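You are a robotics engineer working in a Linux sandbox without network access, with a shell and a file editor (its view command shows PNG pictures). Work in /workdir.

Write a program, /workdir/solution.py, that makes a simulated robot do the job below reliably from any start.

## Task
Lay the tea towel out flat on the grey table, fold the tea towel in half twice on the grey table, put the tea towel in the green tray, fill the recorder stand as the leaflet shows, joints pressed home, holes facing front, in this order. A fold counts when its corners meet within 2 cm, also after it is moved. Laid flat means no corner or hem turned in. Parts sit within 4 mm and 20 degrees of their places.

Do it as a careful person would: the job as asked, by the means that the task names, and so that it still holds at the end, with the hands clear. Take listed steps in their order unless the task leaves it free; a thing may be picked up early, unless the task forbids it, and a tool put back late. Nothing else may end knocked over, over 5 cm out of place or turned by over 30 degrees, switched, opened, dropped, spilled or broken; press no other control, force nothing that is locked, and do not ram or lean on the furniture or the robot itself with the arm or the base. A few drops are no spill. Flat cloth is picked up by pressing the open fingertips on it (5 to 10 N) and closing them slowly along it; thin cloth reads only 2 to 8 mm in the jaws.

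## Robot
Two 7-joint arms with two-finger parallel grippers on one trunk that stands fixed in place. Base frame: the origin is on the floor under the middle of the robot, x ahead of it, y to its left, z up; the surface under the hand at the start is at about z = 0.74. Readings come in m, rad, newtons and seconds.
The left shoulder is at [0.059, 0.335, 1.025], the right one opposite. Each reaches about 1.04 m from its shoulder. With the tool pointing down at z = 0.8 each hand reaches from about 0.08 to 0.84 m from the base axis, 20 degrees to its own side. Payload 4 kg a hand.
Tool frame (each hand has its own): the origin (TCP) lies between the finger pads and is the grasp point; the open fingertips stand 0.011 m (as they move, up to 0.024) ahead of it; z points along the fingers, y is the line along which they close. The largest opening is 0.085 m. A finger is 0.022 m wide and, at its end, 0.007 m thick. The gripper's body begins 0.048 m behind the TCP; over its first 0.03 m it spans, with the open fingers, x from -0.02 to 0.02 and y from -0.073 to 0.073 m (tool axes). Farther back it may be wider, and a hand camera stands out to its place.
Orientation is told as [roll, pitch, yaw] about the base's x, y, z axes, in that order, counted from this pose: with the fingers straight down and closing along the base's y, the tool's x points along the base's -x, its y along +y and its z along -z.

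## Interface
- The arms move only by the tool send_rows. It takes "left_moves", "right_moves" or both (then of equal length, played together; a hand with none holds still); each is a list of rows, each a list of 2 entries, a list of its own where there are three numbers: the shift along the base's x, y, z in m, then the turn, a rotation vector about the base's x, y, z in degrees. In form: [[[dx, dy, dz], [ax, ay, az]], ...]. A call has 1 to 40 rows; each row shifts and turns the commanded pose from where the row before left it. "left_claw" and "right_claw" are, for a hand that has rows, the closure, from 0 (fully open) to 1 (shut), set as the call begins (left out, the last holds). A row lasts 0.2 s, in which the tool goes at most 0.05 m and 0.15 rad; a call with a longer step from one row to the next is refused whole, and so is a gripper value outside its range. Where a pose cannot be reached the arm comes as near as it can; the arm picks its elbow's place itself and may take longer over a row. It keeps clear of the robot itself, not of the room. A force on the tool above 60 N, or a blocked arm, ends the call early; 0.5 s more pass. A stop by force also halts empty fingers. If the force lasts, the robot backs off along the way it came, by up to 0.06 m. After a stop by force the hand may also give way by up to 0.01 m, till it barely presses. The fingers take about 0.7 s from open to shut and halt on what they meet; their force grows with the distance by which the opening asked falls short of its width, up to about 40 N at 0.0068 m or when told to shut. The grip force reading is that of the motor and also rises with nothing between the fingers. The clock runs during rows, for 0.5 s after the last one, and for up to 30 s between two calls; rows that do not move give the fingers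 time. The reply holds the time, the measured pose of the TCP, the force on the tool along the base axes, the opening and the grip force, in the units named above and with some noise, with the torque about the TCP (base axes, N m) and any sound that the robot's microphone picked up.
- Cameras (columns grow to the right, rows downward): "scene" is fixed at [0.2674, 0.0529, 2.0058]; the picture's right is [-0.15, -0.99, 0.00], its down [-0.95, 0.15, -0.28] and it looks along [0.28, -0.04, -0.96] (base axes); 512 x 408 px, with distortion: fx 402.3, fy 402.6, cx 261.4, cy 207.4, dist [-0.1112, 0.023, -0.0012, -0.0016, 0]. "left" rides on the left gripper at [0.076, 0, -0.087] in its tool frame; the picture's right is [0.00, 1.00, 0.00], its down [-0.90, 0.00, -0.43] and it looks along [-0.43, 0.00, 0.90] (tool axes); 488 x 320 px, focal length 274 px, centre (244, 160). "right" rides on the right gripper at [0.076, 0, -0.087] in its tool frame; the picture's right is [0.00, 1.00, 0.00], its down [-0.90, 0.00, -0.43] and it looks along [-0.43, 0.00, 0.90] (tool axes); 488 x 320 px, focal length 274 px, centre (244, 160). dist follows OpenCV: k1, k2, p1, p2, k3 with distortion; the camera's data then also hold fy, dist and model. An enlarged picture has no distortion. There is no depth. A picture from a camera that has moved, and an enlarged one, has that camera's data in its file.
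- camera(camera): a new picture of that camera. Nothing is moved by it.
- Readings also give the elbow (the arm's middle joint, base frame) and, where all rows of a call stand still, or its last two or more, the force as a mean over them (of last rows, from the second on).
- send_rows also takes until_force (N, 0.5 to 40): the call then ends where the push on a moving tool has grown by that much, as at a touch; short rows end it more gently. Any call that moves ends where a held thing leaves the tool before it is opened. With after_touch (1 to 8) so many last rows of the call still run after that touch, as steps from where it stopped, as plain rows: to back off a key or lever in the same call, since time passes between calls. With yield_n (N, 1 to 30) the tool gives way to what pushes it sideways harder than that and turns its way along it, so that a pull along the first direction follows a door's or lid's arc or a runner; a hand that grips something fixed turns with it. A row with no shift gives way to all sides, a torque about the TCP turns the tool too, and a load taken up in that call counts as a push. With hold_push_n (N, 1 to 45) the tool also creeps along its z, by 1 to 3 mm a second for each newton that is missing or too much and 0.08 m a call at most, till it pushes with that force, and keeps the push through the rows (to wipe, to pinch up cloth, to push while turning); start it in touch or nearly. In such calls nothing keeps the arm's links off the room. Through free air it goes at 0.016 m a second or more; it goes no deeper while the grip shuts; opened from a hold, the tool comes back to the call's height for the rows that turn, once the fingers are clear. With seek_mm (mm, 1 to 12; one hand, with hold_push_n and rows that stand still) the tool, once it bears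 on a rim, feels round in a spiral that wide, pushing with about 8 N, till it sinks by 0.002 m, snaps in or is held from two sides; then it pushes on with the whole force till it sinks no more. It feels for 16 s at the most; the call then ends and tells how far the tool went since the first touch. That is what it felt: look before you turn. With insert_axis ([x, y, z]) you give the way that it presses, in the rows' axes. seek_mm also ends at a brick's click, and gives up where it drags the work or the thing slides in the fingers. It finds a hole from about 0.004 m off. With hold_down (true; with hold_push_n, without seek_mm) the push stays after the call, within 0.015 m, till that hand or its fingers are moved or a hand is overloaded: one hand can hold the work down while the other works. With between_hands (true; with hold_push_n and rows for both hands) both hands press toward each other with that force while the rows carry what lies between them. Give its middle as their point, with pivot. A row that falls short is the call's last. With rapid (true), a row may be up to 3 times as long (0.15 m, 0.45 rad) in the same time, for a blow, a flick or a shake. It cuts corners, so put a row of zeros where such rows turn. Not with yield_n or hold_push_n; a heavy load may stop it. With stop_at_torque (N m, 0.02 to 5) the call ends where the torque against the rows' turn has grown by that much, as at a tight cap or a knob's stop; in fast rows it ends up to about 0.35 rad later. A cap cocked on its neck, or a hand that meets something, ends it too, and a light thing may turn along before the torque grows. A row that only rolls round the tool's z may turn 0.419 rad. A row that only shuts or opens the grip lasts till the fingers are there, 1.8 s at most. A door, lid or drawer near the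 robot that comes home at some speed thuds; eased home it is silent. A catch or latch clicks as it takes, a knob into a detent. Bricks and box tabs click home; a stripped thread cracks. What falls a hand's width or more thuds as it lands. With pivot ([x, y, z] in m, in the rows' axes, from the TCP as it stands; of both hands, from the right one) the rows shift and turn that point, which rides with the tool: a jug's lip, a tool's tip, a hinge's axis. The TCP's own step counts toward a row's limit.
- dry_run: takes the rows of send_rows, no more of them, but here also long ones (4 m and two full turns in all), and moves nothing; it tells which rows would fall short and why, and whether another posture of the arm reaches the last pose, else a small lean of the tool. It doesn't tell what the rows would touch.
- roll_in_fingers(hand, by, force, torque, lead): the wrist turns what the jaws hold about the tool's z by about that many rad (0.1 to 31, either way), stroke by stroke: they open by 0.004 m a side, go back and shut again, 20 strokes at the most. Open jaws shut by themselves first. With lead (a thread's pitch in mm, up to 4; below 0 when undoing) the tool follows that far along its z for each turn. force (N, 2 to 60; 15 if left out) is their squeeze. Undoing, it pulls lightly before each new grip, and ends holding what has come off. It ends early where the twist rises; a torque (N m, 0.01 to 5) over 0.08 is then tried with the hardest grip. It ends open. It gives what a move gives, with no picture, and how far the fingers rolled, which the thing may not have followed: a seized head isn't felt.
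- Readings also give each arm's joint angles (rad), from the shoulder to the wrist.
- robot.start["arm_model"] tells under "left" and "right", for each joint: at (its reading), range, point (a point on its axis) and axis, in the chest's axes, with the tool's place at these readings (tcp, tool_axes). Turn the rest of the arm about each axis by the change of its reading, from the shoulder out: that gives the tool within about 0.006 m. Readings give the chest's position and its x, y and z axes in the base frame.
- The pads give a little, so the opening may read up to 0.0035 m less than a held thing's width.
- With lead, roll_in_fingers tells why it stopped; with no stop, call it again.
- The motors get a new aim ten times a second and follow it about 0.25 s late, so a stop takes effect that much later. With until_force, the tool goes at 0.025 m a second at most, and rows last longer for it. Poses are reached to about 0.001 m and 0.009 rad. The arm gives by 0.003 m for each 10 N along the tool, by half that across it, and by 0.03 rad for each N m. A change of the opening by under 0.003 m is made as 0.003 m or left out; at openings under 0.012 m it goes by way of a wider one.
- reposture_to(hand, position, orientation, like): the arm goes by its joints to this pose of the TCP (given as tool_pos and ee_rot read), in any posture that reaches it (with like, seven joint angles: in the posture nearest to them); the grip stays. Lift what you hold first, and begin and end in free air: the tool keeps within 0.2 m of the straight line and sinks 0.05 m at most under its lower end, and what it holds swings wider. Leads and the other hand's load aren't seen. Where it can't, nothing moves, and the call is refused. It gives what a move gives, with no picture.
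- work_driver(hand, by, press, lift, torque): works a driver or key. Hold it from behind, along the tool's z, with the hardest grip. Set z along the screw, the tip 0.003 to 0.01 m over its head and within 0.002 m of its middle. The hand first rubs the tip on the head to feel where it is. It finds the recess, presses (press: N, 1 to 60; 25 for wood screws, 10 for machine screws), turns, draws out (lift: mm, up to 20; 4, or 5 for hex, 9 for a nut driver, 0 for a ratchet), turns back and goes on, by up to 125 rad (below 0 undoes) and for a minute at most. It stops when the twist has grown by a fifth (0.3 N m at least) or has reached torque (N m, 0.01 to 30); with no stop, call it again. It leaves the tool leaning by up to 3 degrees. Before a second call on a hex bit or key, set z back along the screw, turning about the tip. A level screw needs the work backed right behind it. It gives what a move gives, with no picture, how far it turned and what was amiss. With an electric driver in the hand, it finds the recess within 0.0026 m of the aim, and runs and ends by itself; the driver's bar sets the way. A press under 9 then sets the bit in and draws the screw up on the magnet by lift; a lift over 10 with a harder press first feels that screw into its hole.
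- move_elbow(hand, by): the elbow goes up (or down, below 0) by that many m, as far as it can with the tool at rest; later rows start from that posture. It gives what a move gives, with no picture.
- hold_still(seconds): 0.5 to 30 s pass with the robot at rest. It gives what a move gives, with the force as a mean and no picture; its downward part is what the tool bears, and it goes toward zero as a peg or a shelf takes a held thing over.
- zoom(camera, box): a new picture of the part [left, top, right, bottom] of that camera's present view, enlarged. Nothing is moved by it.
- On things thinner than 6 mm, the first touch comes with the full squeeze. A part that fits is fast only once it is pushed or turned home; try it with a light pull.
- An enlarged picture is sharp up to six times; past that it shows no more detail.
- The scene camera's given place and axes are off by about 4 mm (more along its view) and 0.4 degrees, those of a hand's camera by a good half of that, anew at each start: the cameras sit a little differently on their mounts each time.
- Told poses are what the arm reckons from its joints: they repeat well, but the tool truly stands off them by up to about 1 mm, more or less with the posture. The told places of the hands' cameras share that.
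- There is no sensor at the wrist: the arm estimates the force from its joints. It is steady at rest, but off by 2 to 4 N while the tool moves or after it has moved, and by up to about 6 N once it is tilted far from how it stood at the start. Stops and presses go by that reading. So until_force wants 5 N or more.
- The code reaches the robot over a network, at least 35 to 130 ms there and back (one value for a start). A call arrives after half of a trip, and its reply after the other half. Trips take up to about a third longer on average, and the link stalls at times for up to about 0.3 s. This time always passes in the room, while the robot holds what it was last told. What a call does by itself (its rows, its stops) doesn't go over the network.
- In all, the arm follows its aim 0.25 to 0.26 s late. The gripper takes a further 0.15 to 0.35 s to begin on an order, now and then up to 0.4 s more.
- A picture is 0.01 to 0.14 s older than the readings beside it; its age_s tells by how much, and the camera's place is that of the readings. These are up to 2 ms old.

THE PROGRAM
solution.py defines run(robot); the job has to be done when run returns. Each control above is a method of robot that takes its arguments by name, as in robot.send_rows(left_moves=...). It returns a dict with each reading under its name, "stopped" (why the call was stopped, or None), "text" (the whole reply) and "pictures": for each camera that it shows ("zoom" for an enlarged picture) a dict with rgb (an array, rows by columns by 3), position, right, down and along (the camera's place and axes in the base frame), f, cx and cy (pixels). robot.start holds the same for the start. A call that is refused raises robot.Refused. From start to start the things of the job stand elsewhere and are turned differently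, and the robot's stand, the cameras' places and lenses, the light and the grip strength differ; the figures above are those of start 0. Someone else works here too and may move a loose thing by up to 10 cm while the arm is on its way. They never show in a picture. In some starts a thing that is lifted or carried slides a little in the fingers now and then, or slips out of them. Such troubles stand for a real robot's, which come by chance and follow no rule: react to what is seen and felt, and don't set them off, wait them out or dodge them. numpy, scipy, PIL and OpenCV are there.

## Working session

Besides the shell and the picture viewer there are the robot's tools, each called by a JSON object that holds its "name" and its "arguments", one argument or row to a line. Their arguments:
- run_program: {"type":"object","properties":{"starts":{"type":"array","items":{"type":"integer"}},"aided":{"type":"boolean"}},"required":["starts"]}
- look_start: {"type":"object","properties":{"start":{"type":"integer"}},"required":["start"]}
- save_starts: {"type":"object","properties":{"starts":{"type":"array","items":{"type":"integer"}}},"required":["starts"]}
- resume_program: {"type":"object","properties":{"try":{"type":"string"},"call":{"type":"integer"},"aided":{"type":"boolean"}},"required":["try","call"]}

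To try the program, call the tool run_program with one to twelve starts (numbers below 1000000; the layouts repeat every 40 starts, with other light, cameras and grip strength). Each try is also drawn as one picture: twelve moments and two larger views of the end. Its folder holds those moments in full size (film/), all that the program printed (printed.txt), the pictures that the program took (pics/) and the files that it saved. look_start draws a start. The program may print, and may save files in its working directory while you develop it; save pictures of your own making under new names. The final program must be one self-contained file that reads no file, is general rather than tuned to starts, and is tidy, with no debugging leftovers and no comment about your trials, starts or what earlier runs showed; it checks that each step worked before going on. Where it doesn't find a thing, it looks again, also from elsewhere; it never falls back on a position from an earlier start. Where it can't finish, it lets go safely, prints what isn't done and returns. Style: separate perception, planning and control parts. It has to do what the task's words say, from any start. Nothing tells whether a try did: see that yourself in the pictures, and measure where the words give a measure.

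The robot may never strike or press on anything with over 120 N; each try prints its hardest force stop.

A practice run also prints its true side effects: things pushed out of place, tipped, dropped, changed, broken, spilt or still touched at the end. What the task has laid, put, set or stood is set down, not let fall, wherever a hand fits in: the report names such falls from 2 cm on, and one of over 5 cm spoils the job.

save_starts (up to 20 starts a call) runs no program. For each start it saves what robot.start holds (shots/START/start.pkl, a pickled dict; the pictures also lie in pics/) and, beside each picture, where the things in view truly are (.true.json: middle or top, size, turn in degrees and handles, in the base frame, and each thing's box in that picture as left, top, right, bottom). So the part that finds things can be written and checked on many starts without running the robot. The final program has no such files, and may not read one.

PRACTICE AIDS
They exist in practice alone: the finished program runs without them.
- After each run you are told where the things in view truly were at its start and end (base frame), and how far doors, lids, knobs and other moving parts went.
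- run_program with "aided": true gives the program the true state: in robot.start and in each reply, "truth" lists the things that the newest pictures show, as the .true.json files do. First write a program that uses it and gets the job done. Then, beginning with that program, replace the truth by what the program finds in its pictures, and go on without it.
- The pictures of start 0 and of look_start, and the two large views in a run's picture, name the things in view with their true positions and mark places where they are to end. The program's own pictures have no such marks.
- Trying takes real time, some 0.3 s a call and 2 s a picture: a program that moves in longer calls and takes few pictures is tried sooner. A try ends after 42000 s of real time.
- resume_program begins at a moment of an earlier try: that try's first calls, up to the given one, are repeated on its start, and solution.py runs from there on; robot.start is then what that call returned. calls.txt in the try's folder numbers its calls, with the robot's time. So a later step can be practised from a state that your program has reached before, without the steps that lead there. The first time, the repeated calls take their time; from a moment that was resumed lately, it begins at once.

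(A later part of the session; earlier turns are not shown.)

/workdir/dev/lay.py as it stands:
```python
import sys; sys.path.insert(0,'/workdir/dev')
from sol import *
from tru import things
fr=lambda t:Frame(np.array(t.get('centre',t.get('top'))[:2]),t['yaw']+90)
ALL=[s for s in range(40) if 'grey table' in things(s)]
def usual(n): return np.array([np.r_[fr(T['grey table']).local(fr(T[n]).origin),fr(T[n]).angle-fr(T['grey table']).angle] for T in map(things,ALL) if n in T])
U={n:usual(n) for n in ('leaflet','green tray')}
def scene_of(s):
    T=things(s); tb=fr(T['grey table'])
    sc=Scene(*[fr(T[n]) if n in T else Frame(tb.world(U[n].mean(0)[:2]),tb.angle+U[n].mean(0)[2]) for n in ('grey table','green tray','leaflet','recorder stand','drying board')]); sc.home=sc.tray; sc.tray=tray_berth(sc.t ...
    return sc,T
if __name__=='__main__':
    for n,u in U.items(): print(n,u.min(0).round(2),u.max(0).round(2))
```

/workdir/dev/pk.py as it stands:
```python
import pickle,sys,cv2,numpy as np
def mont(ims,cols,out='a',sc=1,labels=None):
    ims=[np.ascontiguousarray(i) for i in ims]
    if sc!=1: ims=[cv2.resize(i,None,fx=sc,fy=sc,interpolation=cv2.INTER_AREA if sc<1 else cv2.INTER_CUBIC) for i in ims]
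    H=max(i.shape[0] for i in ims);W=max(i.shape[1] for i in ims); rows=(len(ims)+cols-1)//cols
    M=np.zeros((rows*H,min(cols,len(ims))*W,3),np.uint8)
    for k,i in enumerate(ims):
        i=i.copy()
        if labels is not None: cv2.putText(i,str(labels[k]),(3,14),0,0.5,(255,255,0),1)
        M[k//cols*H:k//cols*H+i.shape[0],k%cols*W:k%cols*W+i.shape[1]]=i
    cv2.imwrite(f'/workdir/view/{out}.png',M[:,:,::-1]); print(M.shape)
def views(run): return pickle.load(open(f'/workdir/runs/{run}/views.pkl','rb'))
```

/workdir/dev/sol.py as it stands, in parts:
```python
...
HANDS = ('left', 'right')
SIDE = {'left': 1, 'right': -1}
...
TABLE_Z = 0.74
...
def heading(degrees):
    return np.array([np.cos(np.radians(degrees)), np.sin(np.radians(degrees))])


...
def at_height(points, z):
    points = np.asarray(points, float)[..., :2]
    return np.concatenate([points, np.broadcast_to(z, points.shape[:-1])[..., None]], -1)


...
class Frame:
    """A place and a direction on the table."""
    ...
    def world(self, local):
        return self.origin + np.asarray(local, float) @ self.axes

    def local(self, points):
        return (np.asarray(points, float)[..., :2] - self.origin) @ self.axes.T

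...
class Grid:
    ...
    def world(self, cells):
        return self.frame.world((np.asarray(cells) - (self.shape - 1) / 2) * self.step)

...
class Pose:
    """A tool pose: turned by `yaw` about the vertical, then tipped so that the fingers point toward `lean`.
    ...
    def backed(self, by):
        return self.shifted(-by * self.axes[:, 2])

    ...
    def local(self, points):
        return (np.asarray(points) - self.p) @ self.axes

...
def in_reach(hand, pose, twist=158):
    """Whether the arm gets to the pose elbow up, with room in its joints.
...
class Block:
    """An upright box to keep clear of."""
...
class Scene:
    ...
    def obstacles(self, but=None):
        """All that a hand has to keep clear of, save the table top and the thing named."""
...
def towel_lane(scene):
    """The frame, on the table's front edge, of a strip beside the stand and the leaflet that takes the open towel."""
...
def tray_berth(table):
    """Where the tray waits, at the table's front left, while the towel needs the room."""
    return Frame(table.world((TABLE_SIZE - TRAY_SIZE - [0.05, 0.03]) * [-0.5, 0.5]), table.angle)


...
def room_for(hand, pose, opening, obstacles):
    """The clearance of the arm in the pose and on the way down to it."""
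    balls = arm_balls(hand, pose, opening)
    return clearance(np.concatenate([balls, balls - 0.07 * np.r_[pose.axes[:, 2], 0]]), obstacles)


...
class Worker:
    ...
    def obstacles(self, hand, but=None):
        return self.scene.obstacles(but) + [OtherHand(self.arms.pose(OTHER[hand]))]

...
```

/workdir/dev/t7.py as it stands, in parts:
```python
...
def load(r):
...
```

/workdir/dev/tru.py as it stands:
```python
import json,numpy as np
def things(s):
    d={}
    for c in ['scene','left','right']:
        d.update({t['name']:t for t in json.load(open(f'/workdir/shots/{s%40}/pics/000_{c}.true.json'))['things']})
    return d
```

View /workdir/view/a.png

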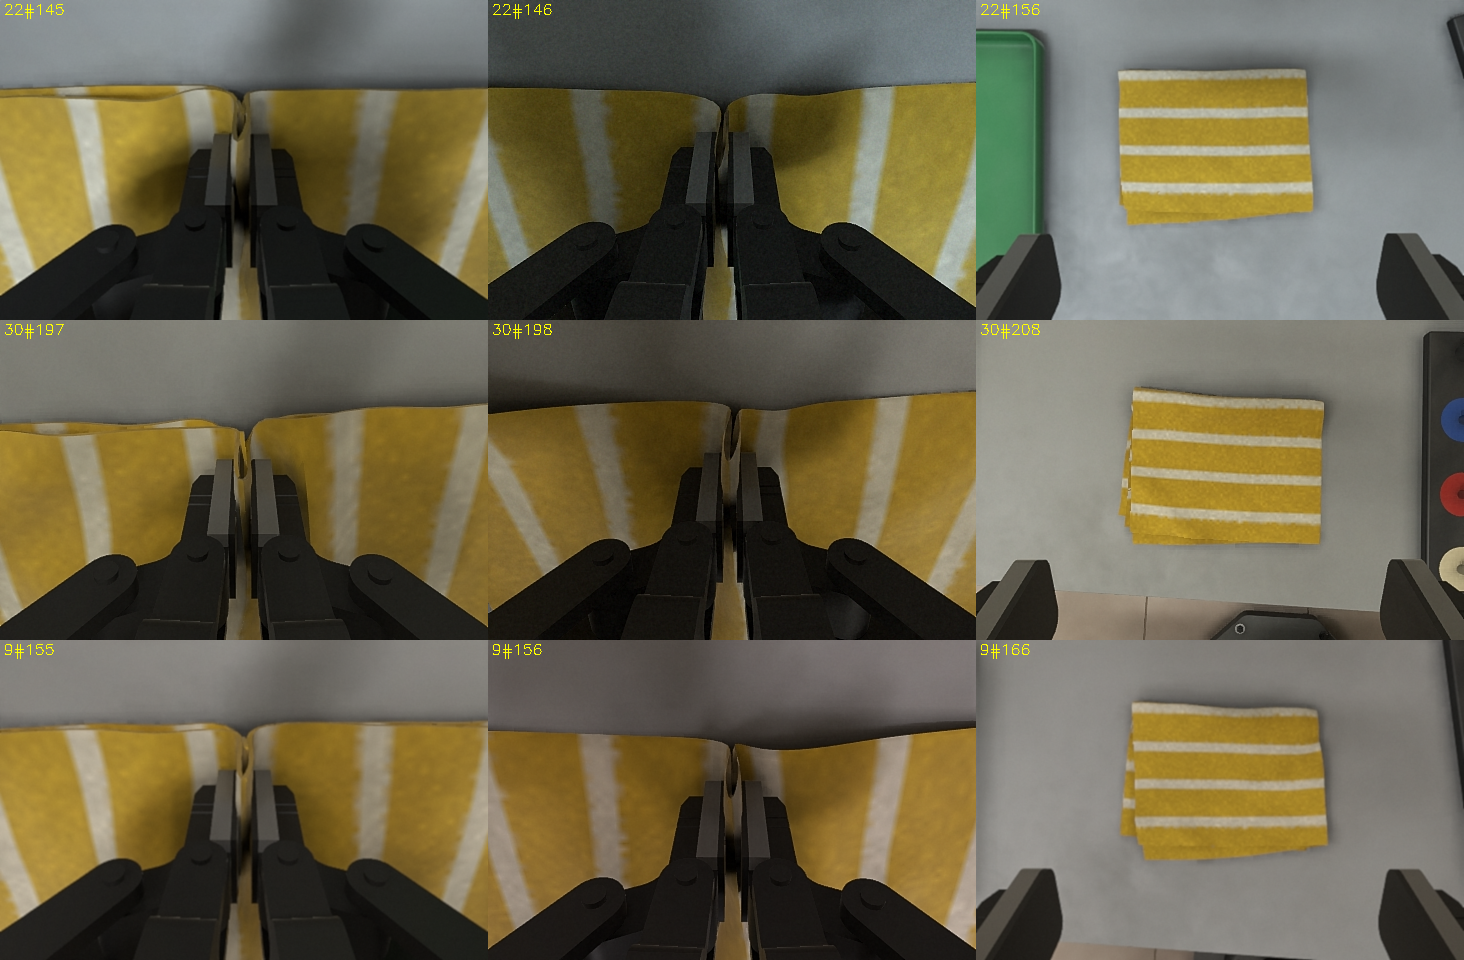

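```bash
cd /workdir; for r in 22:144,149 30:196,201; do a=${r#*:}; grep -A1 -E "#(1[3-5][0-9]|19[0-9]|20[0-5]) " runs/073_start${r%:*}/log.txt | sed -n "/#${a%,*} /,+11p" | sed -E 's/ e\[[^]]*\]//g' | cut -c1-220; done
```

```text
   #144 t325 l<[0.4204, 0.2996, 0.7665] y305 l0@12> F[-0.4, -1.9, 15.2] g0.0047 r<[0.506, 0.1814, 0.7664] y125 l1@55> F[1.1, -1.2, 14.2] g0.0035 14  
      C [[500, 389, 5], [317, 253, 3], [309, 250, 1], [497, 386, 1], 0.771]
   #147 t326 l<[0.4182, 0.3, 0.7801] y305 l0@-10> F[-0.4, -1.1, -1.3] g0.0043 r<[0.5029, 0.1769, 0.7738] y125 l0@170> F[0.1, -1.5, 1.2] g0.0035  
      C [[501, 387, 5], [312, 248, 3], [304, 246, 2], [497, 384, 1], 0.784]
   #148 t332 l<[0.2395, 0.3151, 0.9063] y269 l15@178> F[-0.1, -0.2, -0.8] g0.0043 r<[0.2367, 0.1707, 0.9065] y89 l15@-180> F[0.3, -1.7, 0.2] g0.0035  
      C [[260, 341, 27], [230, 338, 30], [224, 333, 8], [236, 337, 26], 0.91]
   #149 t333 l<[0.2398, 0.3151, 0.9063] y269 l15@178> F[-0.1, -0.3, -0.9] g0.0043 r<[0.237, 0.1707, 0.9062] y89 l15@-180> F[0.4, -1.5, 0.4] g0.0035  
      C [[256, 342, 27], [227, 338, 30], [221, 333, 8], [232, 337, 26], 0.91]
   #150 t339 l<[0.4912, 0.3113, 0.8026] y269 l0@-37> F[-0.9, -1.6, -0.8] g0.0043 r<[0.4887, 0.1663, 0.8024] y89 l0@-69> F[-0.2, -1.7, -1.1] g0.0035  
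      C [[398, 343, 1], [394, 337, 4], [377, 334, 4], [398, 339, 3], 0.806]
   #151 t340 l<[0.4905, 0.3121, 0.8025] y269 l0@0> F[0.1, -1.3, -1.7] g0.0398 r<[0.4886, 0.1662, 0.8024] y89 l0@-52> F[-0.3, -1.7, -0.9] g0.0398  
      C [[396, 343, 1], [392, 337, 4], [375, 334, 5], [396, 340, 3], 0.757]
   #196 t441 l<[0.6078, 0.2064, 0.7665] y287 l0@10> F[-0.2, -1.9, 14.7] g0.004 r<[0.6485, 0.0684, 0.7666] y107 l8@103> F[0.7, 0.0, 15.0] g0.004 14  
      C [[699, 266, 3], [494, 195, 7], [483, 190, 1], [711, 261, 1], 0.772]
   #199 t443 l<[0.6033, 0.2061, 0.7758] y287 l0@170> F[0.4, -3.4, -2.2] g0.004 r<[0.6458, 0.0641, 0.7733] y107 l8@108> F[-0.3, 2.4, -1.8] g0.004  
      C [[688, 265, 2], [488, 191, 6], [477, 186, 1], [704, 262, 1], 0.78]
   #200 t447 l<[0.4267, 0.2227, 0.9079] y266 l0@-82> F[-0.7, -1.2, -1.0] g0.004 r<[0.4184, 0.0742, 0.9067] y86 l8@84> F[0.8, 1.0, -1.4] g0.004  
      C [[432, 255, 40], [408, 242, 31], [408, 238, 14], [417, 241, 27], 0.912]
   #201 t448 l<[0.427, 0.2228, 0.9076] y266 l0@-82> F[-1.0, -1.3, -0.9] g0.004 r<[0.4188, 0.0744, 0.9074] y86 l8@84> F[0.7, 0.5, -1.9] g0.004  
      C [[436, 254, 39], [412, 241, 30], [415, 236, 12], [420, 240, 26], 0.911]
   #202 t454 l<[0.6192, 0.209, 0.8014] y267 l0@42> F[-1.9, -1.6, -0.3] g0.004 r<[0.6105, 0.0622, 0.801] y87 l8@88> F[1.3, -0.2, -1.2] g0.004  
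      C [[534, 246, 1], [517, 233, 8], [504, 231, 3], [522, 239, 2], 0.805]
   #203 t455 l<[0.6192, 0.2091, 0.8014] y267 l0@42> F[-1.9, -1.0, -0.2] g0.0399 r<[0.6105, 0.0623, 0.8011] y87 l8@88> F[1.3, -0.8, -1.1] g0.0399  
      C [[535, 246, 1], [518, 233, 8], [505, 231, 3], [523, 239, 2], 0.758]
```

```bash
cd /workdir
cp -r src dev/src_ctx9; cat src/50_reach.py; python - <<'E'
import sys; sys.path.insert(0,'/workdir/dev')
from pk import *
import glob
ims=[cv2.imread(glob.glob(f'shots/{s}/pics/*scene.png')[0])[:,:,::-1] for s in (0,3,7,12,22,33)]
mont([cv2.resize(i,(512,408)) for i in ims],3,sc=1,labels=[0,3,7,12,22,33])
E
```

```text
# ============================================================================
# Planning
# ============================================================================

SHOULDER = {'left': np.array([0.06, 0.335, 1.025]), 'right': np.array([0.06, -0.335, 1.025])}
UPPER_ARM, FOREARM, WRIST_TO_TCP = 0.421, 0.314, 0.31
WIDEST = 0.0853
CAMERA_IN_TOOL = np.array([0.076, 0.0, -0.087])
CAMERA_TILT = 25.5
DOWN_AXES = np.diag([-1.0, 1.0, -1.0])


def lean_matrix(lean):
    return turned([lean[1], -lean[0], 0], 1)


class Pose:
    """A tool pose: turned by `yaw` about the vertical, then tipped so that the fingers point toward `lean`.

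    The length of `lean` is the angle from straight down. At yaw 180 the camera is on the far side.
    """

    def __init__(self, p, yaw=180.0, lean=(0, 0)):
        self.p, self.yaw, self.lean = np.array(p, float), float(yaw), np.array(lean, float)
        self.axes = lean_matrix(self.lean) @ turned(UP, self.yaw) @ DOWN_AXES

    @staticmethod
    def of(p, axes, near_yaw=180.0):
        lean = unit(axes[:2, 2]) * np.degrees(np.arccos(np.clip(-axes[2, 2], -1, 1)))
        upright = lean_matrix(lean).T @ axes @ DOWN_AXES
        return Pose(p, near_yaw + wrap(bearing(upright[:, 0]) - near_yaw), lean)

    def shifted(self, by):
        return Pose(self.p + (at_height(by, 0.0) if len(by) == 2 else by), self.yaw, self.lean)

    def at_z(self, z):
        return Pose(at_height(self.p, z), self.yaw, self.lean)

    def backed(self, by):
        return self.shifted(-by * self.axes[:, 2])

    def toward(self, other, t):
        return Pose(self.p + t * (other.p - self.p), self.yaw + t * (other.yaw - self.yaw),
                    self.lean + t * (other.lean - self.lean))

    def turn_to(self, other):
        return abs(other.yaw - self.yaw) + length(other.lean - self.lean)

    def world(self, points):
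        return self.p + np.asarray(points) @ self.axes.T

    def local(self, points):
        return (np.asarray(points) - self.p) @ self.axes

    def __repr__(s): return f'<{np.round(s.p, 4).tolist()} y{s.yaw:.0f} l{length(s.lean):.0f}@{bearing(s.lean):.0f}>'  # DBG


def middle_yaw(hand, pose):
    """The yaw at which the last wrist joint is in the middle of its range."""
    return 180 + bearing(pose.backed(WRIST_TO_TCP).p - SHOULDER[hand])


def forearm_to(wrist):
    """The direction of the forearm, elbow up, for a wrist that far from its shoulder."""
    span, along = length(wrist), unit(wrist)
    foot = (UPPER_ARM ** 2 - FOREARM ** 2 + span ** 2) / (2 * span)
    return unit((span - foot) * along - np.sqrt(UPPER_ARM ** 2 - foot ** 2) * unit(UP - along[2] * along))


def in_reach(hand, pose, twist=158):
    """Whether the arm gets to the pose elbow up, with room in its joints.

    The wrist has to stay bent downward: where it straightens, the elbow swings out sideways.
    """
    wrist = pose.p - WRIST_TO_TCP * pose.axes[:, 2] - SHOULDER[hand]
    near_trunk = wrist[0] < 0.08 + 0.1 * max(0, -SIDE[hand] * wrist[1])
    if near_trunk or not 0.31 < length(wrist) < 0.71 or abs(pose.yaw - 180 - bearing(wrist)) > twist:
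        return False
    forearm, outward = forearm_to(wrist), at_height(unit(wrist[:2]), 0.0)
    under = forearm[2] * outward - (forearm @ outward) * UP
    return forearm @ pose.axes[:, 2] > np.cos(np.radians(108)) and under @ pose.axes[:, 2] > 0.2


def eased(hand, pose, way=None, most=50):
    """The pose, leaned no more than the arm needs: along `way`, else along the line from the shoulder."""
    way = unit((pose.p - SHOULDER[hand])[:2]) if way is None else way
    options = (Pose(pose.p, pose.yaw, pose.lean + way * lean) for lean in sorted(range(-most, most + 1, 2), key=abs))
    return next((option for option in options if in_reach(hand, option, twist=np.inf)), None)


def unwound(hand, pose):
    """The same pose with its yaw inside the last joint's range."""
    middle = middle_yaw(hand, pose)
    return Pose(pose.p, middle + wrap(pose.yaw - middle), pose.lean)


def eye(target, yaw, tilt, distance):
    """The pose whose camera looks at the target along `yaw`, `tilt` away from straight down."""
    pose = Pose(np.zeros(3), yaw, heading(yaw) * (tilt - CAMERA_TILT))
    sight = lean_matrix(heading(yaw) * tilt) @ -UP
    return pose.shifted(np.asarray(target) - sight * distance - pose.world(CAMERA_IN_TOOL))


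def finger_reach(opening):
    """How far the fingertips stand ahead of the TCP."""
    return np.sqrt(0.0571 ** 2 - (opening / 2 - 0.0051) ** 2) - 0.032


def hand_balls(opening):
    """Balls (x, y, z, radius in the tool frame) that fill the fingers, the gripper, the camera and the wrist."""
    inner, tip = opening / 2, finger_reach(opening)
    links = [((inner + 0.0035, tip - 0.0035), (inner + 0.008, tip - 0.04), 0.011, 0.004),
             ((inner + 0.008, tip - 0.04), (inner + 0.0255, tip - 0.051), 0.0135, 0.007),
             ((inner + 0.0255, tip - 0.051), (0.062, -0.08), 0.0135, 0.007),
             ((inner + 0.008, tip - 0.046), (0.0132, -0.077), 0.0195, 0.007)]
    balls = [(x, side * y, z, radius) for start, end, half_width, radius in links for y, z in np.linspace(start, end, 5)
             for x in np.linspace(radius - half_width, half_width - radius, 3) for side in (1, -1)]
    balls += [(0, y, -0.1, 0.034) for y in (-0.012, 0.012)] + [(0, 0, z, 0.046) for z in np.arange(-0.33, -0.12, 0.025)]
    balls += [(x, y, -0.102, 0.02) for x in (-0.038, 0.055, 0.08) for y in (-0.012, 0.012)]
    return np.array(balls)


def placed(balls, pose):
    return np.column_stack([pose.world(balls[:, :3]), balls[:, 3]])


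@dataclass(eq=False)
class Block:
    """An upright box to keep clear of."""
    frame: Frame
    size: np.ndarray
    top: float

    def distance(self, points):
        return outside(*(np.abs(self.frame.local(points)) - np.asarray(self.size) / 2).T, points[:, 2] - self.top)


class Tent(Block):
    """A folded card that stands on its two long edges."""

    def distance(self, points):
        x, y = np.abs(self.frame.local(points)).T
        slope = unit([self.top - TABLE_Z, self.size[0] / 2])
        return outside(x * slope[0] + (points[:, 2] - self.top) * slope[1] - 0.01, y - self.size[1] / 2 - 0.01,
                       points[:, 2] - self.top)


class OtherHand:
    """The hand that stays where it is, with the margin that the robot keeps from it."""

    def __init__(self, pose):
        self.balls = placed(np.array([(0, 0, z, 0.085) for z in np.arange(-0.33, 0, 0.05)] + [(0.06, 0, -0.1, 0.07)]), pose)

    def distance(self, points):
        return (np.linalg.norm(points[:, None] - self.balls[:, :3], axis=2) - self.balls[:, 3]).min(1)


def clearance(balls, obstacles):
    return min((float((thing.distance(balls[:, :3]) - balls[:, 3]).min()) for thing in obstacles), default=1.0)


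def room_blocks(table):
    """The walls behind and to the right of the table, and the robot's own stand."""
    return [Block(Frame(table.world([TABLE_SIZE[0] / 2 + 0.5, 0]), table.angle), (1, 4), 3),
            Block(Frame(table.world([0, -TABLE_SIZE[1] / 2 - 0.5]), table.angle), (4, 1), 3),
            Block(Frame(np.zeros(2), 0), (0.4, 0.94), 0.75)]


class Chain:
    """An arm's joints, for foreseeing where its elbow goes."""

    def __init__(self, model, chest):
        self.zero, self.axes = np.array(model['at']), np.array(model['axis'], float)
        self.points = np.vstack([model['point'], model['tcp']]) + chest

    def joints(self, angles):
        points, axes = self.points.copy(), self.axes.copy()
        for i, angle in enumerate(np.degrees(angles - self.zero)):
            turn = turned(axes[i], angle)
            points[i + 1:] = points[i] + (points[i + 1:] - points[i]) @ turn.T
            axes[i + 1:] = axes[i + 1:] @ turn.T
        return points, axes

    def jacobian(self, angles):
        points, axes = self.joints(angles)
        return np.vstack([np.cross(axes, points[7] - points[:7]).T, axes.T])

    def safe_rows(self, angles, rows, walls):
        """How many of the rows can run before the elbow has swung too far aside or toward a wall."""
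        angles = np.array(angles, float)
        for count, (shift, turn) in enumerate(rows):
            for _ in range(2):
                angles += np.linalg.pinv(self.jacobian(angles), 0.01) @ np.r_[shift, np.radians(turn)] / 2
            shoulder, elbow, wrist = self.joints(angles)[0][[1, 3, 5]]
            aside = unit(np.cross(UP, wrist - shoulder))
            swing = (elbow - shoulder) @ aside
            room, best = (clearance(np.array([[*place, 0]]), walls) for place in (elbow, elbow - swing * aside))
            if abs(swing) > 0.15 or abs(angles[2]) > 0.8 or room < min(0.11, best - 0.025):
                return count
        return len(rows)

    def untwisting(self, angles):
        """Postures, all with the same tool pose, that take the twist out of the upper arm and so raise the elbow."""
        angles, count, postures = np.array(angles, float), int(abs(angles[2]) / 0.45) + 1, []
        step = -angles[2] / count / 10
        for _ in range(count):
            for _ in range(10):
                jacobian = self.jacobian(angles)
                angles += np.insert(np.linalg.pinv(np.delete(jacobian, 2, 1), 0.01) @ (-step * jacobian[:, 2]), 2, step)
            postures.append(angles.copy())
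        return postures


def way_clearance(poses, balls, obstacles):
    """The least clearance along straight legs between poses."""
    steps = [a.toward(b, t) for a, b in zip(poses, poses[1:])
             for t in np.linspace(0, 1, int(length(b.p - a.p) / 0.012 + a.turn_to(b) / 8) + 2)]
    return clearance(np.concatenate([placed(balls, pose) for pose in steps]), obstacles)


def route(hand, start, goal, balls, obstacles):
    """Poses that lead up, across and down to the goal, no higher than need be; None if there is no way."""
    def climb(pose, z):
        return [eased(hand, pose.at_z(level)) for level in np.linspace(pose.p[2], z, int((z - pose.p[2]) / 0.09) + 2)[1:]]

    walls = obstacles[:2]
    beside_wall = min(clearance(placed(balls, pose), walls) for pose in (start, goal))
    for bulge in (0, 0.1):
        for z in np.arange(max(start.p[2], goal.p[2]), 1.35, 0.025):
            up, down = climb(start, z), climb(goal, z)
            if None in up + down:
                break
            ends = [pose.shifted([0, bulge]) for pose in (up[-1], down[-1])]
            across = [eased(hand, ends[0].toward(ends[1], t)) for t in (np.linspace(0, 1, 5) if bulge else (0.25, 0.5, 0.75))]
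            level = [up[-1], *across, down[-1]]
            if None not in across and way_clearance(level, balls, obstacles[2:]) > 0.022 \
                    and way_clearance(level, balls, walls) > min(0.022, beside_wall - 0.003):
                return [*up, *across, *down[::-1], goal]
    return None


def viewpoint(hand, target, yaw, tilt, distance, obstacles, screens=()):
    """A clear, reachable camera pose near the one asked for, with no screen before the target; None if there is none."""
    changes = sorted(itertools.product(range(-40, 41, 10), range(-30, 21, 5), range(0, 21, 4)),
                     key=lambda c: abs(c[0]) + 2 * abs(c[1]) + 2 * c[2])
    balls = hand_balls(WIDEST)
    for more_yaw, more_tilt, farther in changes:
        pose = unwound(hand, eye(target, yaw + more_yaw, tilt + more_tilt, distance + farther / 100))
        sight = np.column_stack([np.linspace(target, pose.world(CAMERA_IN_TOOL), 30)[2:], np.full(28, 0.012)])
        if in_reach(hand, pose) and clearance(placed(balls, pose), obstacles) > 0.03 and clearance(sight, screens) > 0:
            return pose
    return None

(816, 1536, 3)
```

View /workdir/view/a.png

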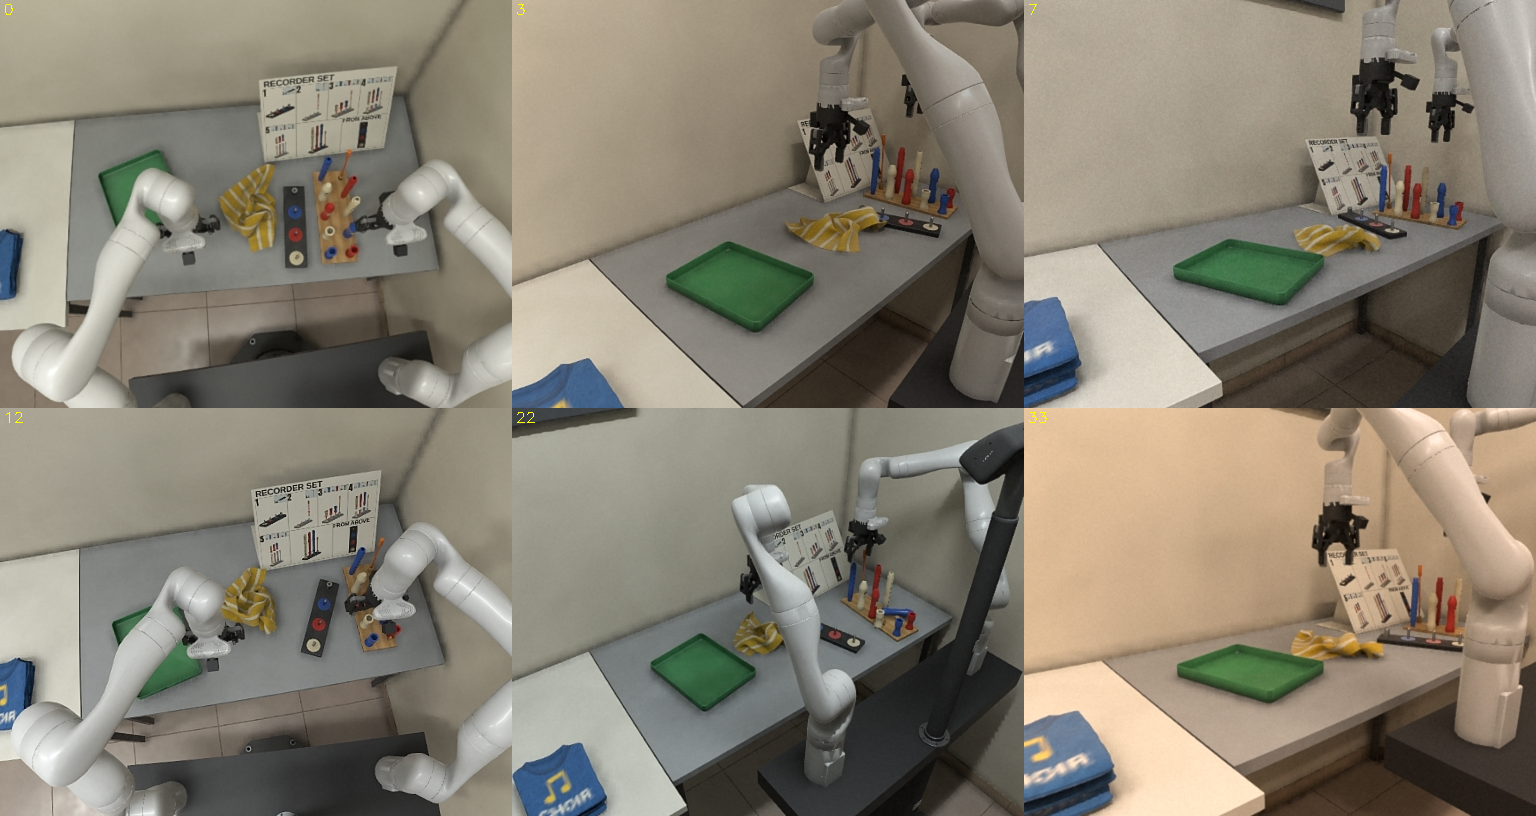

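```bash
cd /workdir && cat dev/t11.py | head -30; cat dev/xr.py; python - <<'E'
import sys,pickle; sys.path.insert(0,'/workdir/dev')
from pk import *
def ray(s,u,v):
    c=pickle.load(open(f'shots/{s}/start.pkl','rb'))['pictures']['scene']; H,W=c['rgb'].shape[:2]
    K=np.array([[c['f'],0,c['cx']],[0,c.get('fy',c['f']),c['cy']],[0,0,1]]); x,y=cv2.undistortPoints(np.array([[[u*W/512,v*H/408]]],float),K,np.array(c['dist'],float))[0,0]
    d=np.array(c['along'])+x*np.array(c['right'])+y*np.array(c['down']); p=np.array(c['position'])
    return [np.round(p+d*(z-p[2])/d[2],3).tolist() for z in (.72,.74,.76)]
for a in ((0,131,378),(0,428,335),(12,452,734-408),(22,758-512,776-408),(22,985-512,600-408),(33,1332-1024,722-408),(3,888-512,398),(33,1265-1024,797-408),(0,66,327)): print(a,ray(*a))
E
```

```text
from lay import *
def d(legs): return legs and ' '.join(f"{length(legs[0][h].lean):.0f}/{max(length(l[h].lean) for l in legs):.0f}" for h in legs[0])
for s in ALL:
    sc,T=scene_of(s); sc.tray=tray_berth(sc.table); L=towel_lane(sc); ob=sc.obstacles(); t=time.time(); out=[]
    x=hem_line(L)-.05
    try: out.append(d(carrying(HANDS,L,.21,[(x - 0.06, 0.22), (x - 0.12, 0.4), (-OFF_EDGE, 0.4), *np.linspace((-OFF_EDGE, 0.27), (x - 0.08, 0.05), 4), (x, 0)])))
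    except Trouble: out.append(None)
    l=folding(Frame(L.world([.215,0]),L.angle),TOWEL_SIZE,FIRST_FOLD,L,ob); out.append(d(l))
    l=turning(Frame(L.world([max(.221,.49-L.origin[0])-.075,0]),L.angle),L,ob); out.append(d(l)); out.append(l and round(l[-1]['left'].yaw-l[0]['left'].yaw))
    l=dragging(L.world([max(.17,.49-L.origin[0])-.026,0]),sc.tray.world([0,-.27]),90,ob); out.append(d(l))
    out.append(all(in_reach('left',Pose(at_height(sc.tray.world([0,y]),TABLE_Z+FINGERTIP+.05),sc.tray.angle+180)) for y in (-.2,0,.03)) or None)
    if None in out or time.time()-t>6: print(s,np.round(L.origin,2),round(L.angle),round(x,2),*out,round(time.time()-t),sep='|')


def resumed(robot,run=None):
    import glob
    run=sorted(glob.glob('/workdir/runs/*_'+os.path.basename(os.getcwd()).split('_')[1]+'/state.pkl'))[-1]
    arms=Arms(robot); arms.mount,arms.grey,fr=pickle.load(open(run,'rb'))
    scene=Scene(*[Frame(*f) for f in fr]); arms.walls=room_blocks(scene.table); job=TowelJob(arms,scene); job.home=scene.tray; scene.tray=tray_berth(scene.table)
    return arms,job
def run(robot):
    try: test(robot)
    except Exception:
        import traceback; log(traceback.format_exc())
    finally: pickle.dump(KEEP,open('views.pkl','wb'))
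(0, 131, 378) [[0.168, 0.47, 0.72], [0.17, 0.463, 0.74], [0.172, 0.457, 0.76]]
(0, 428, 335) [[0.149, -0.459, 0.72], [0.151, -0.451, 0.74], [0.153, -0.443, 0.76]]
(12, 452, 326) [[0.155, -0.567, 0.72], [0.155, -0.557, 0.74], [0.156, -0.548, 0.76]]
(22, 246, 368) [[0.157, 0.472, 0.72], [0.146, 0.48, 0.74], [0.135, 0.487, 0.76]]
(22, 473, 192) [[0.24, -0.758, 0.72], [0.228, -0.726, 0.74], [0.215, -0.695, 0.76]]
(33, 308, 314) [[0.303, 0.458, 0.72], [0.274, 0.487, 0.74], [0.244, 0.515, 0.76]]
(3, 376, 398) [[0.168, 0.447, 0.72], [0.162, 0.464, 0.74], [0.156, 0.482, 0.76]]
(33, 241, 389) [[0.188, 0.695, 0.72], [0.165, 0.711, 0.74], [0.142, 0.726, 0.76]]
(0, 66, 327) [[0.348, 0.666, 0.72], [0.347, 0.656, 0.74], [0.345, 0.647, 0.76]]
```

```bash
cd /workdir/dev && cat lay.py && cat > t13.py <<'E'
from lay import *
def side_pose(hand,L,x,y,h,lean,psi,roll):
    s=SIDE[hand]
    return Pose(at_height(L.world([x,y]),TABLE_Z+h),L.angle+180+s*roll,lean*heading(L.angle-s*(90-psi))).backed(.024)
for s in ALL:
    sc,T=scene_of(s); sc.tray=tray_berth(sc.table); L=towel_lane(sc); ob=sc.obstacles(); ob[2]=Block(Frame(np.zeros(2), 0), (0.34, 0.94), 0.75)
    row=[]
    for c in np.arange(-.1,.2,.025):
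        t=''
        for hand in HANDS:
            y=c+SIDE[hand]*.083
            def ok(x,h,psis,rolls): return any(in_reach(hand,p) and room_for(hand,p,.03,ob)>.008 for l in (45,40) for ps in psis for r in rolls for p in [side_pose(hand,L,x,y,h,l,ps,r(ps))])
            t+='abc'[k] if (k:=next((i for i,o in enumerate([ok(-.019,0,[0],[lambda p:p]),ok(.12,.11,[0,-15,15],[lambda p:90]),ok(.257,.015,[0,15],[lambda p:130])]) if not o),None)) is not None else '.'
        row.append(t)
    print(s,np.round(L.origin,2),round(L.angle),'tray at %.2f'%(L.local(sc.tray.origin)[1]-.1125),' '.join(row))
E
python t13.py
```

```text
import sys; sys.path.insert(0,'/workdir/dev')
from sol import *
from tru import things
fr=lambda t:Frame(np.array(t.get('centre',t.get('top'))[:2]),t['yaw']+90)
ALL=[s for s in range(40) if 'grey table' in things(s)]
def usual(n): return np.array([np.r_[fr(T['grey table']).local(fr(T[n]).origin),fr(T[n]).angle-fr(T['grey table']).angle] for T in map(things,ALL) if n in T])
U={n:usual(n) for n in ('leaflet','green tray')}
def scene_of(s):
    T=things(s); tb=fr(T['grey table'])
    sc=Scene(*[fr(T[n]) if n in T else Frame(tb.world(U[n].mean(0)[:2]),tb.angle+U[n].mean(0)[2]) for n in ('grey table','green tray','leaflet','recorder stand','drying board')]); sc.home=sc.tray; sc.tray=tray_berth(sc.table)
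    return sc,T
if __name__=='__main__':
    for n,u in U.items(): print(n,u.min(0).round(2),u.max(0).round(2))
0 [0.39 0.13] -4 tray at 0.27 aa aa .a .a .a .a .a .a .a ca ca ca ca
1 [0.4  0.06] 2 tray at 0.27 aa aa aa aa aa aa aa .a .a ca ca ca ca
2 [0.32 0.09] -3 tray at 0.24 aa aa aa aa aa aa aa .a ca ca ca ca ca
3 [0.3  0.15] -5 tray at 0.24 aa aa aa aa aa aa .a .a ca ca ca ca ca
4 [0.3  0.22] 1 tray at 0.22 aa aa aa aa aa .a .a ca ca ca ca ca ca
5 [0.42 0.05] 0 tray at 0.25 aa aa aa aa aa aa .a .a ca ca ca ca ca
6 [0.25 0.17] 5 tray at 0.26 aa aa aa aa aa aa aa aa aa aa ca ca ca
7 [0.4  0.09] -4 tray at 0.23 aa aa aa aa .a .a .a ca ca ca ca ca ca
8 [0.39 0.16] -6 tray at 0.27 aa .a .a .a .a .a .a .a .a ca ca ca ca
9 [0.28 0.16] -4 tray at 0.26 aa aa aa aa aa aa aa .a .a ca ca ca ca
10 [0.36 0.06] 3 tray at 0.24 aa aa aa aa aa aa aa aa aa ca ca ca ca
11 [0.32 0.22] 1 tray at 0.22 aa aa aa aa .a .a .a ca ca ca ca ca ca
12 [0.33 0.13] 3 tray at 0.24 aa aa aa aa aa aa aa aa ca ca ca ca ca
13 [0.27 0.12] -5 tray at 0.21 aa aa aa aa aa aa aa aa ca ca ca ca ca
14 [0.38 0.08] 2 tray at 0.27 aa aa aa aa aa aa aa .a .a ca ca ca ca
15 [0.32 0.21] -7 tray at 0.21 aa aa .a .a .a .a .a ca ca ca ca ca ca
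17 [0.44 0.1 ] -7 tray at 0.27 aa .a .a .a .a .a .a .a .a ca ca ca ca
18 [0.33 0.06] -3 tray at 0.24 aa aa aa aa aa aa aa aa ca ca ca ca ca
19 [0.33 0.05] -6 tray at 0.23 aa aa aa aa aa aa aa .a ca ca ca ca ca
20 [0.26 0.19] 0 tray at 0.15 aa aa aa aa aa aa aa ca ca ca ca ca ca
21 [0.33 0.11] -4 tray at 0.26 aa aa aa aa aa aa .a .a .a ca ca ca ca
22 [0.26 0.23] -1 tray at 0.19 aa aa aa aa aa aa ca ca ca ca ca ca ca
23 [0.4  0.18] -4 tray at 0.25 .a .a .a .a .a .a .a .a ca ca ca ca ca
24 [0.3 0.1] 4 tray at 0.23 aa aa aa aa aa aa aa aa aa aa aa ca ca
25 [0.23 0.25] 6 tray at 0.19 aa aa aa aa aa aa aa aa aa ca ca ca ca
26 [0.34 0.19] -3 tray at 0.16 aa aa aa .a .a ca ca ca ca ca ca ca ca
28 [0.35 0.15] 4 tray at 0.26 aa aa aa aa aa aa aa .a .a ca ca ca ca
29 [0.32 0.19] -3 tray at 0.24 aa aa aa aa .a .a .a .a ca ca ca ca ca
30 [0.45 0.17] -4 tray at 0.27 .a .a .a .a .a .a .a .a .a ca ca ca ca
31 [0.31 0.08] -1 tray at 0.20 aa aa aa aa aa aa aa aa aa aa ca ca ca
32 [0.42 0.08] -5 tray at 0.25 aa aa aa .a .a .a .a .a ca ca ca ca ca
33 [0.26 0.23] 3 tray at 0.24 aa aa aa aa aa aa .a .a ca ca ca ca ca
34 [0.36 0.11] 2 tray at 0.27 aa aa aa aa aa aa .a .a .a ca ca ca ca
35 [0.41 0.02] -4 tray at 0.23 aa aa aa aa aa aa .a .a ca ca ca ca ca
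36 [0.27 0.16] 3 tray at 0.22 aa aa aa aa aa aa aa aa aa ca ca ca ca
37 [0.44 0.19] -3 tray at 0.26 .a .a .a .a .a .a .a .a .a ca ca ca ca
38 [0.35 0.12] 4 tray at 0.27 aa aa aa aa aa aa aa aa .a ca ca ca ca
39 [0.34 0.13] 3 tray at 0.27 aa aa aa aa aa aa aa aa .a ca ca ca ca
```

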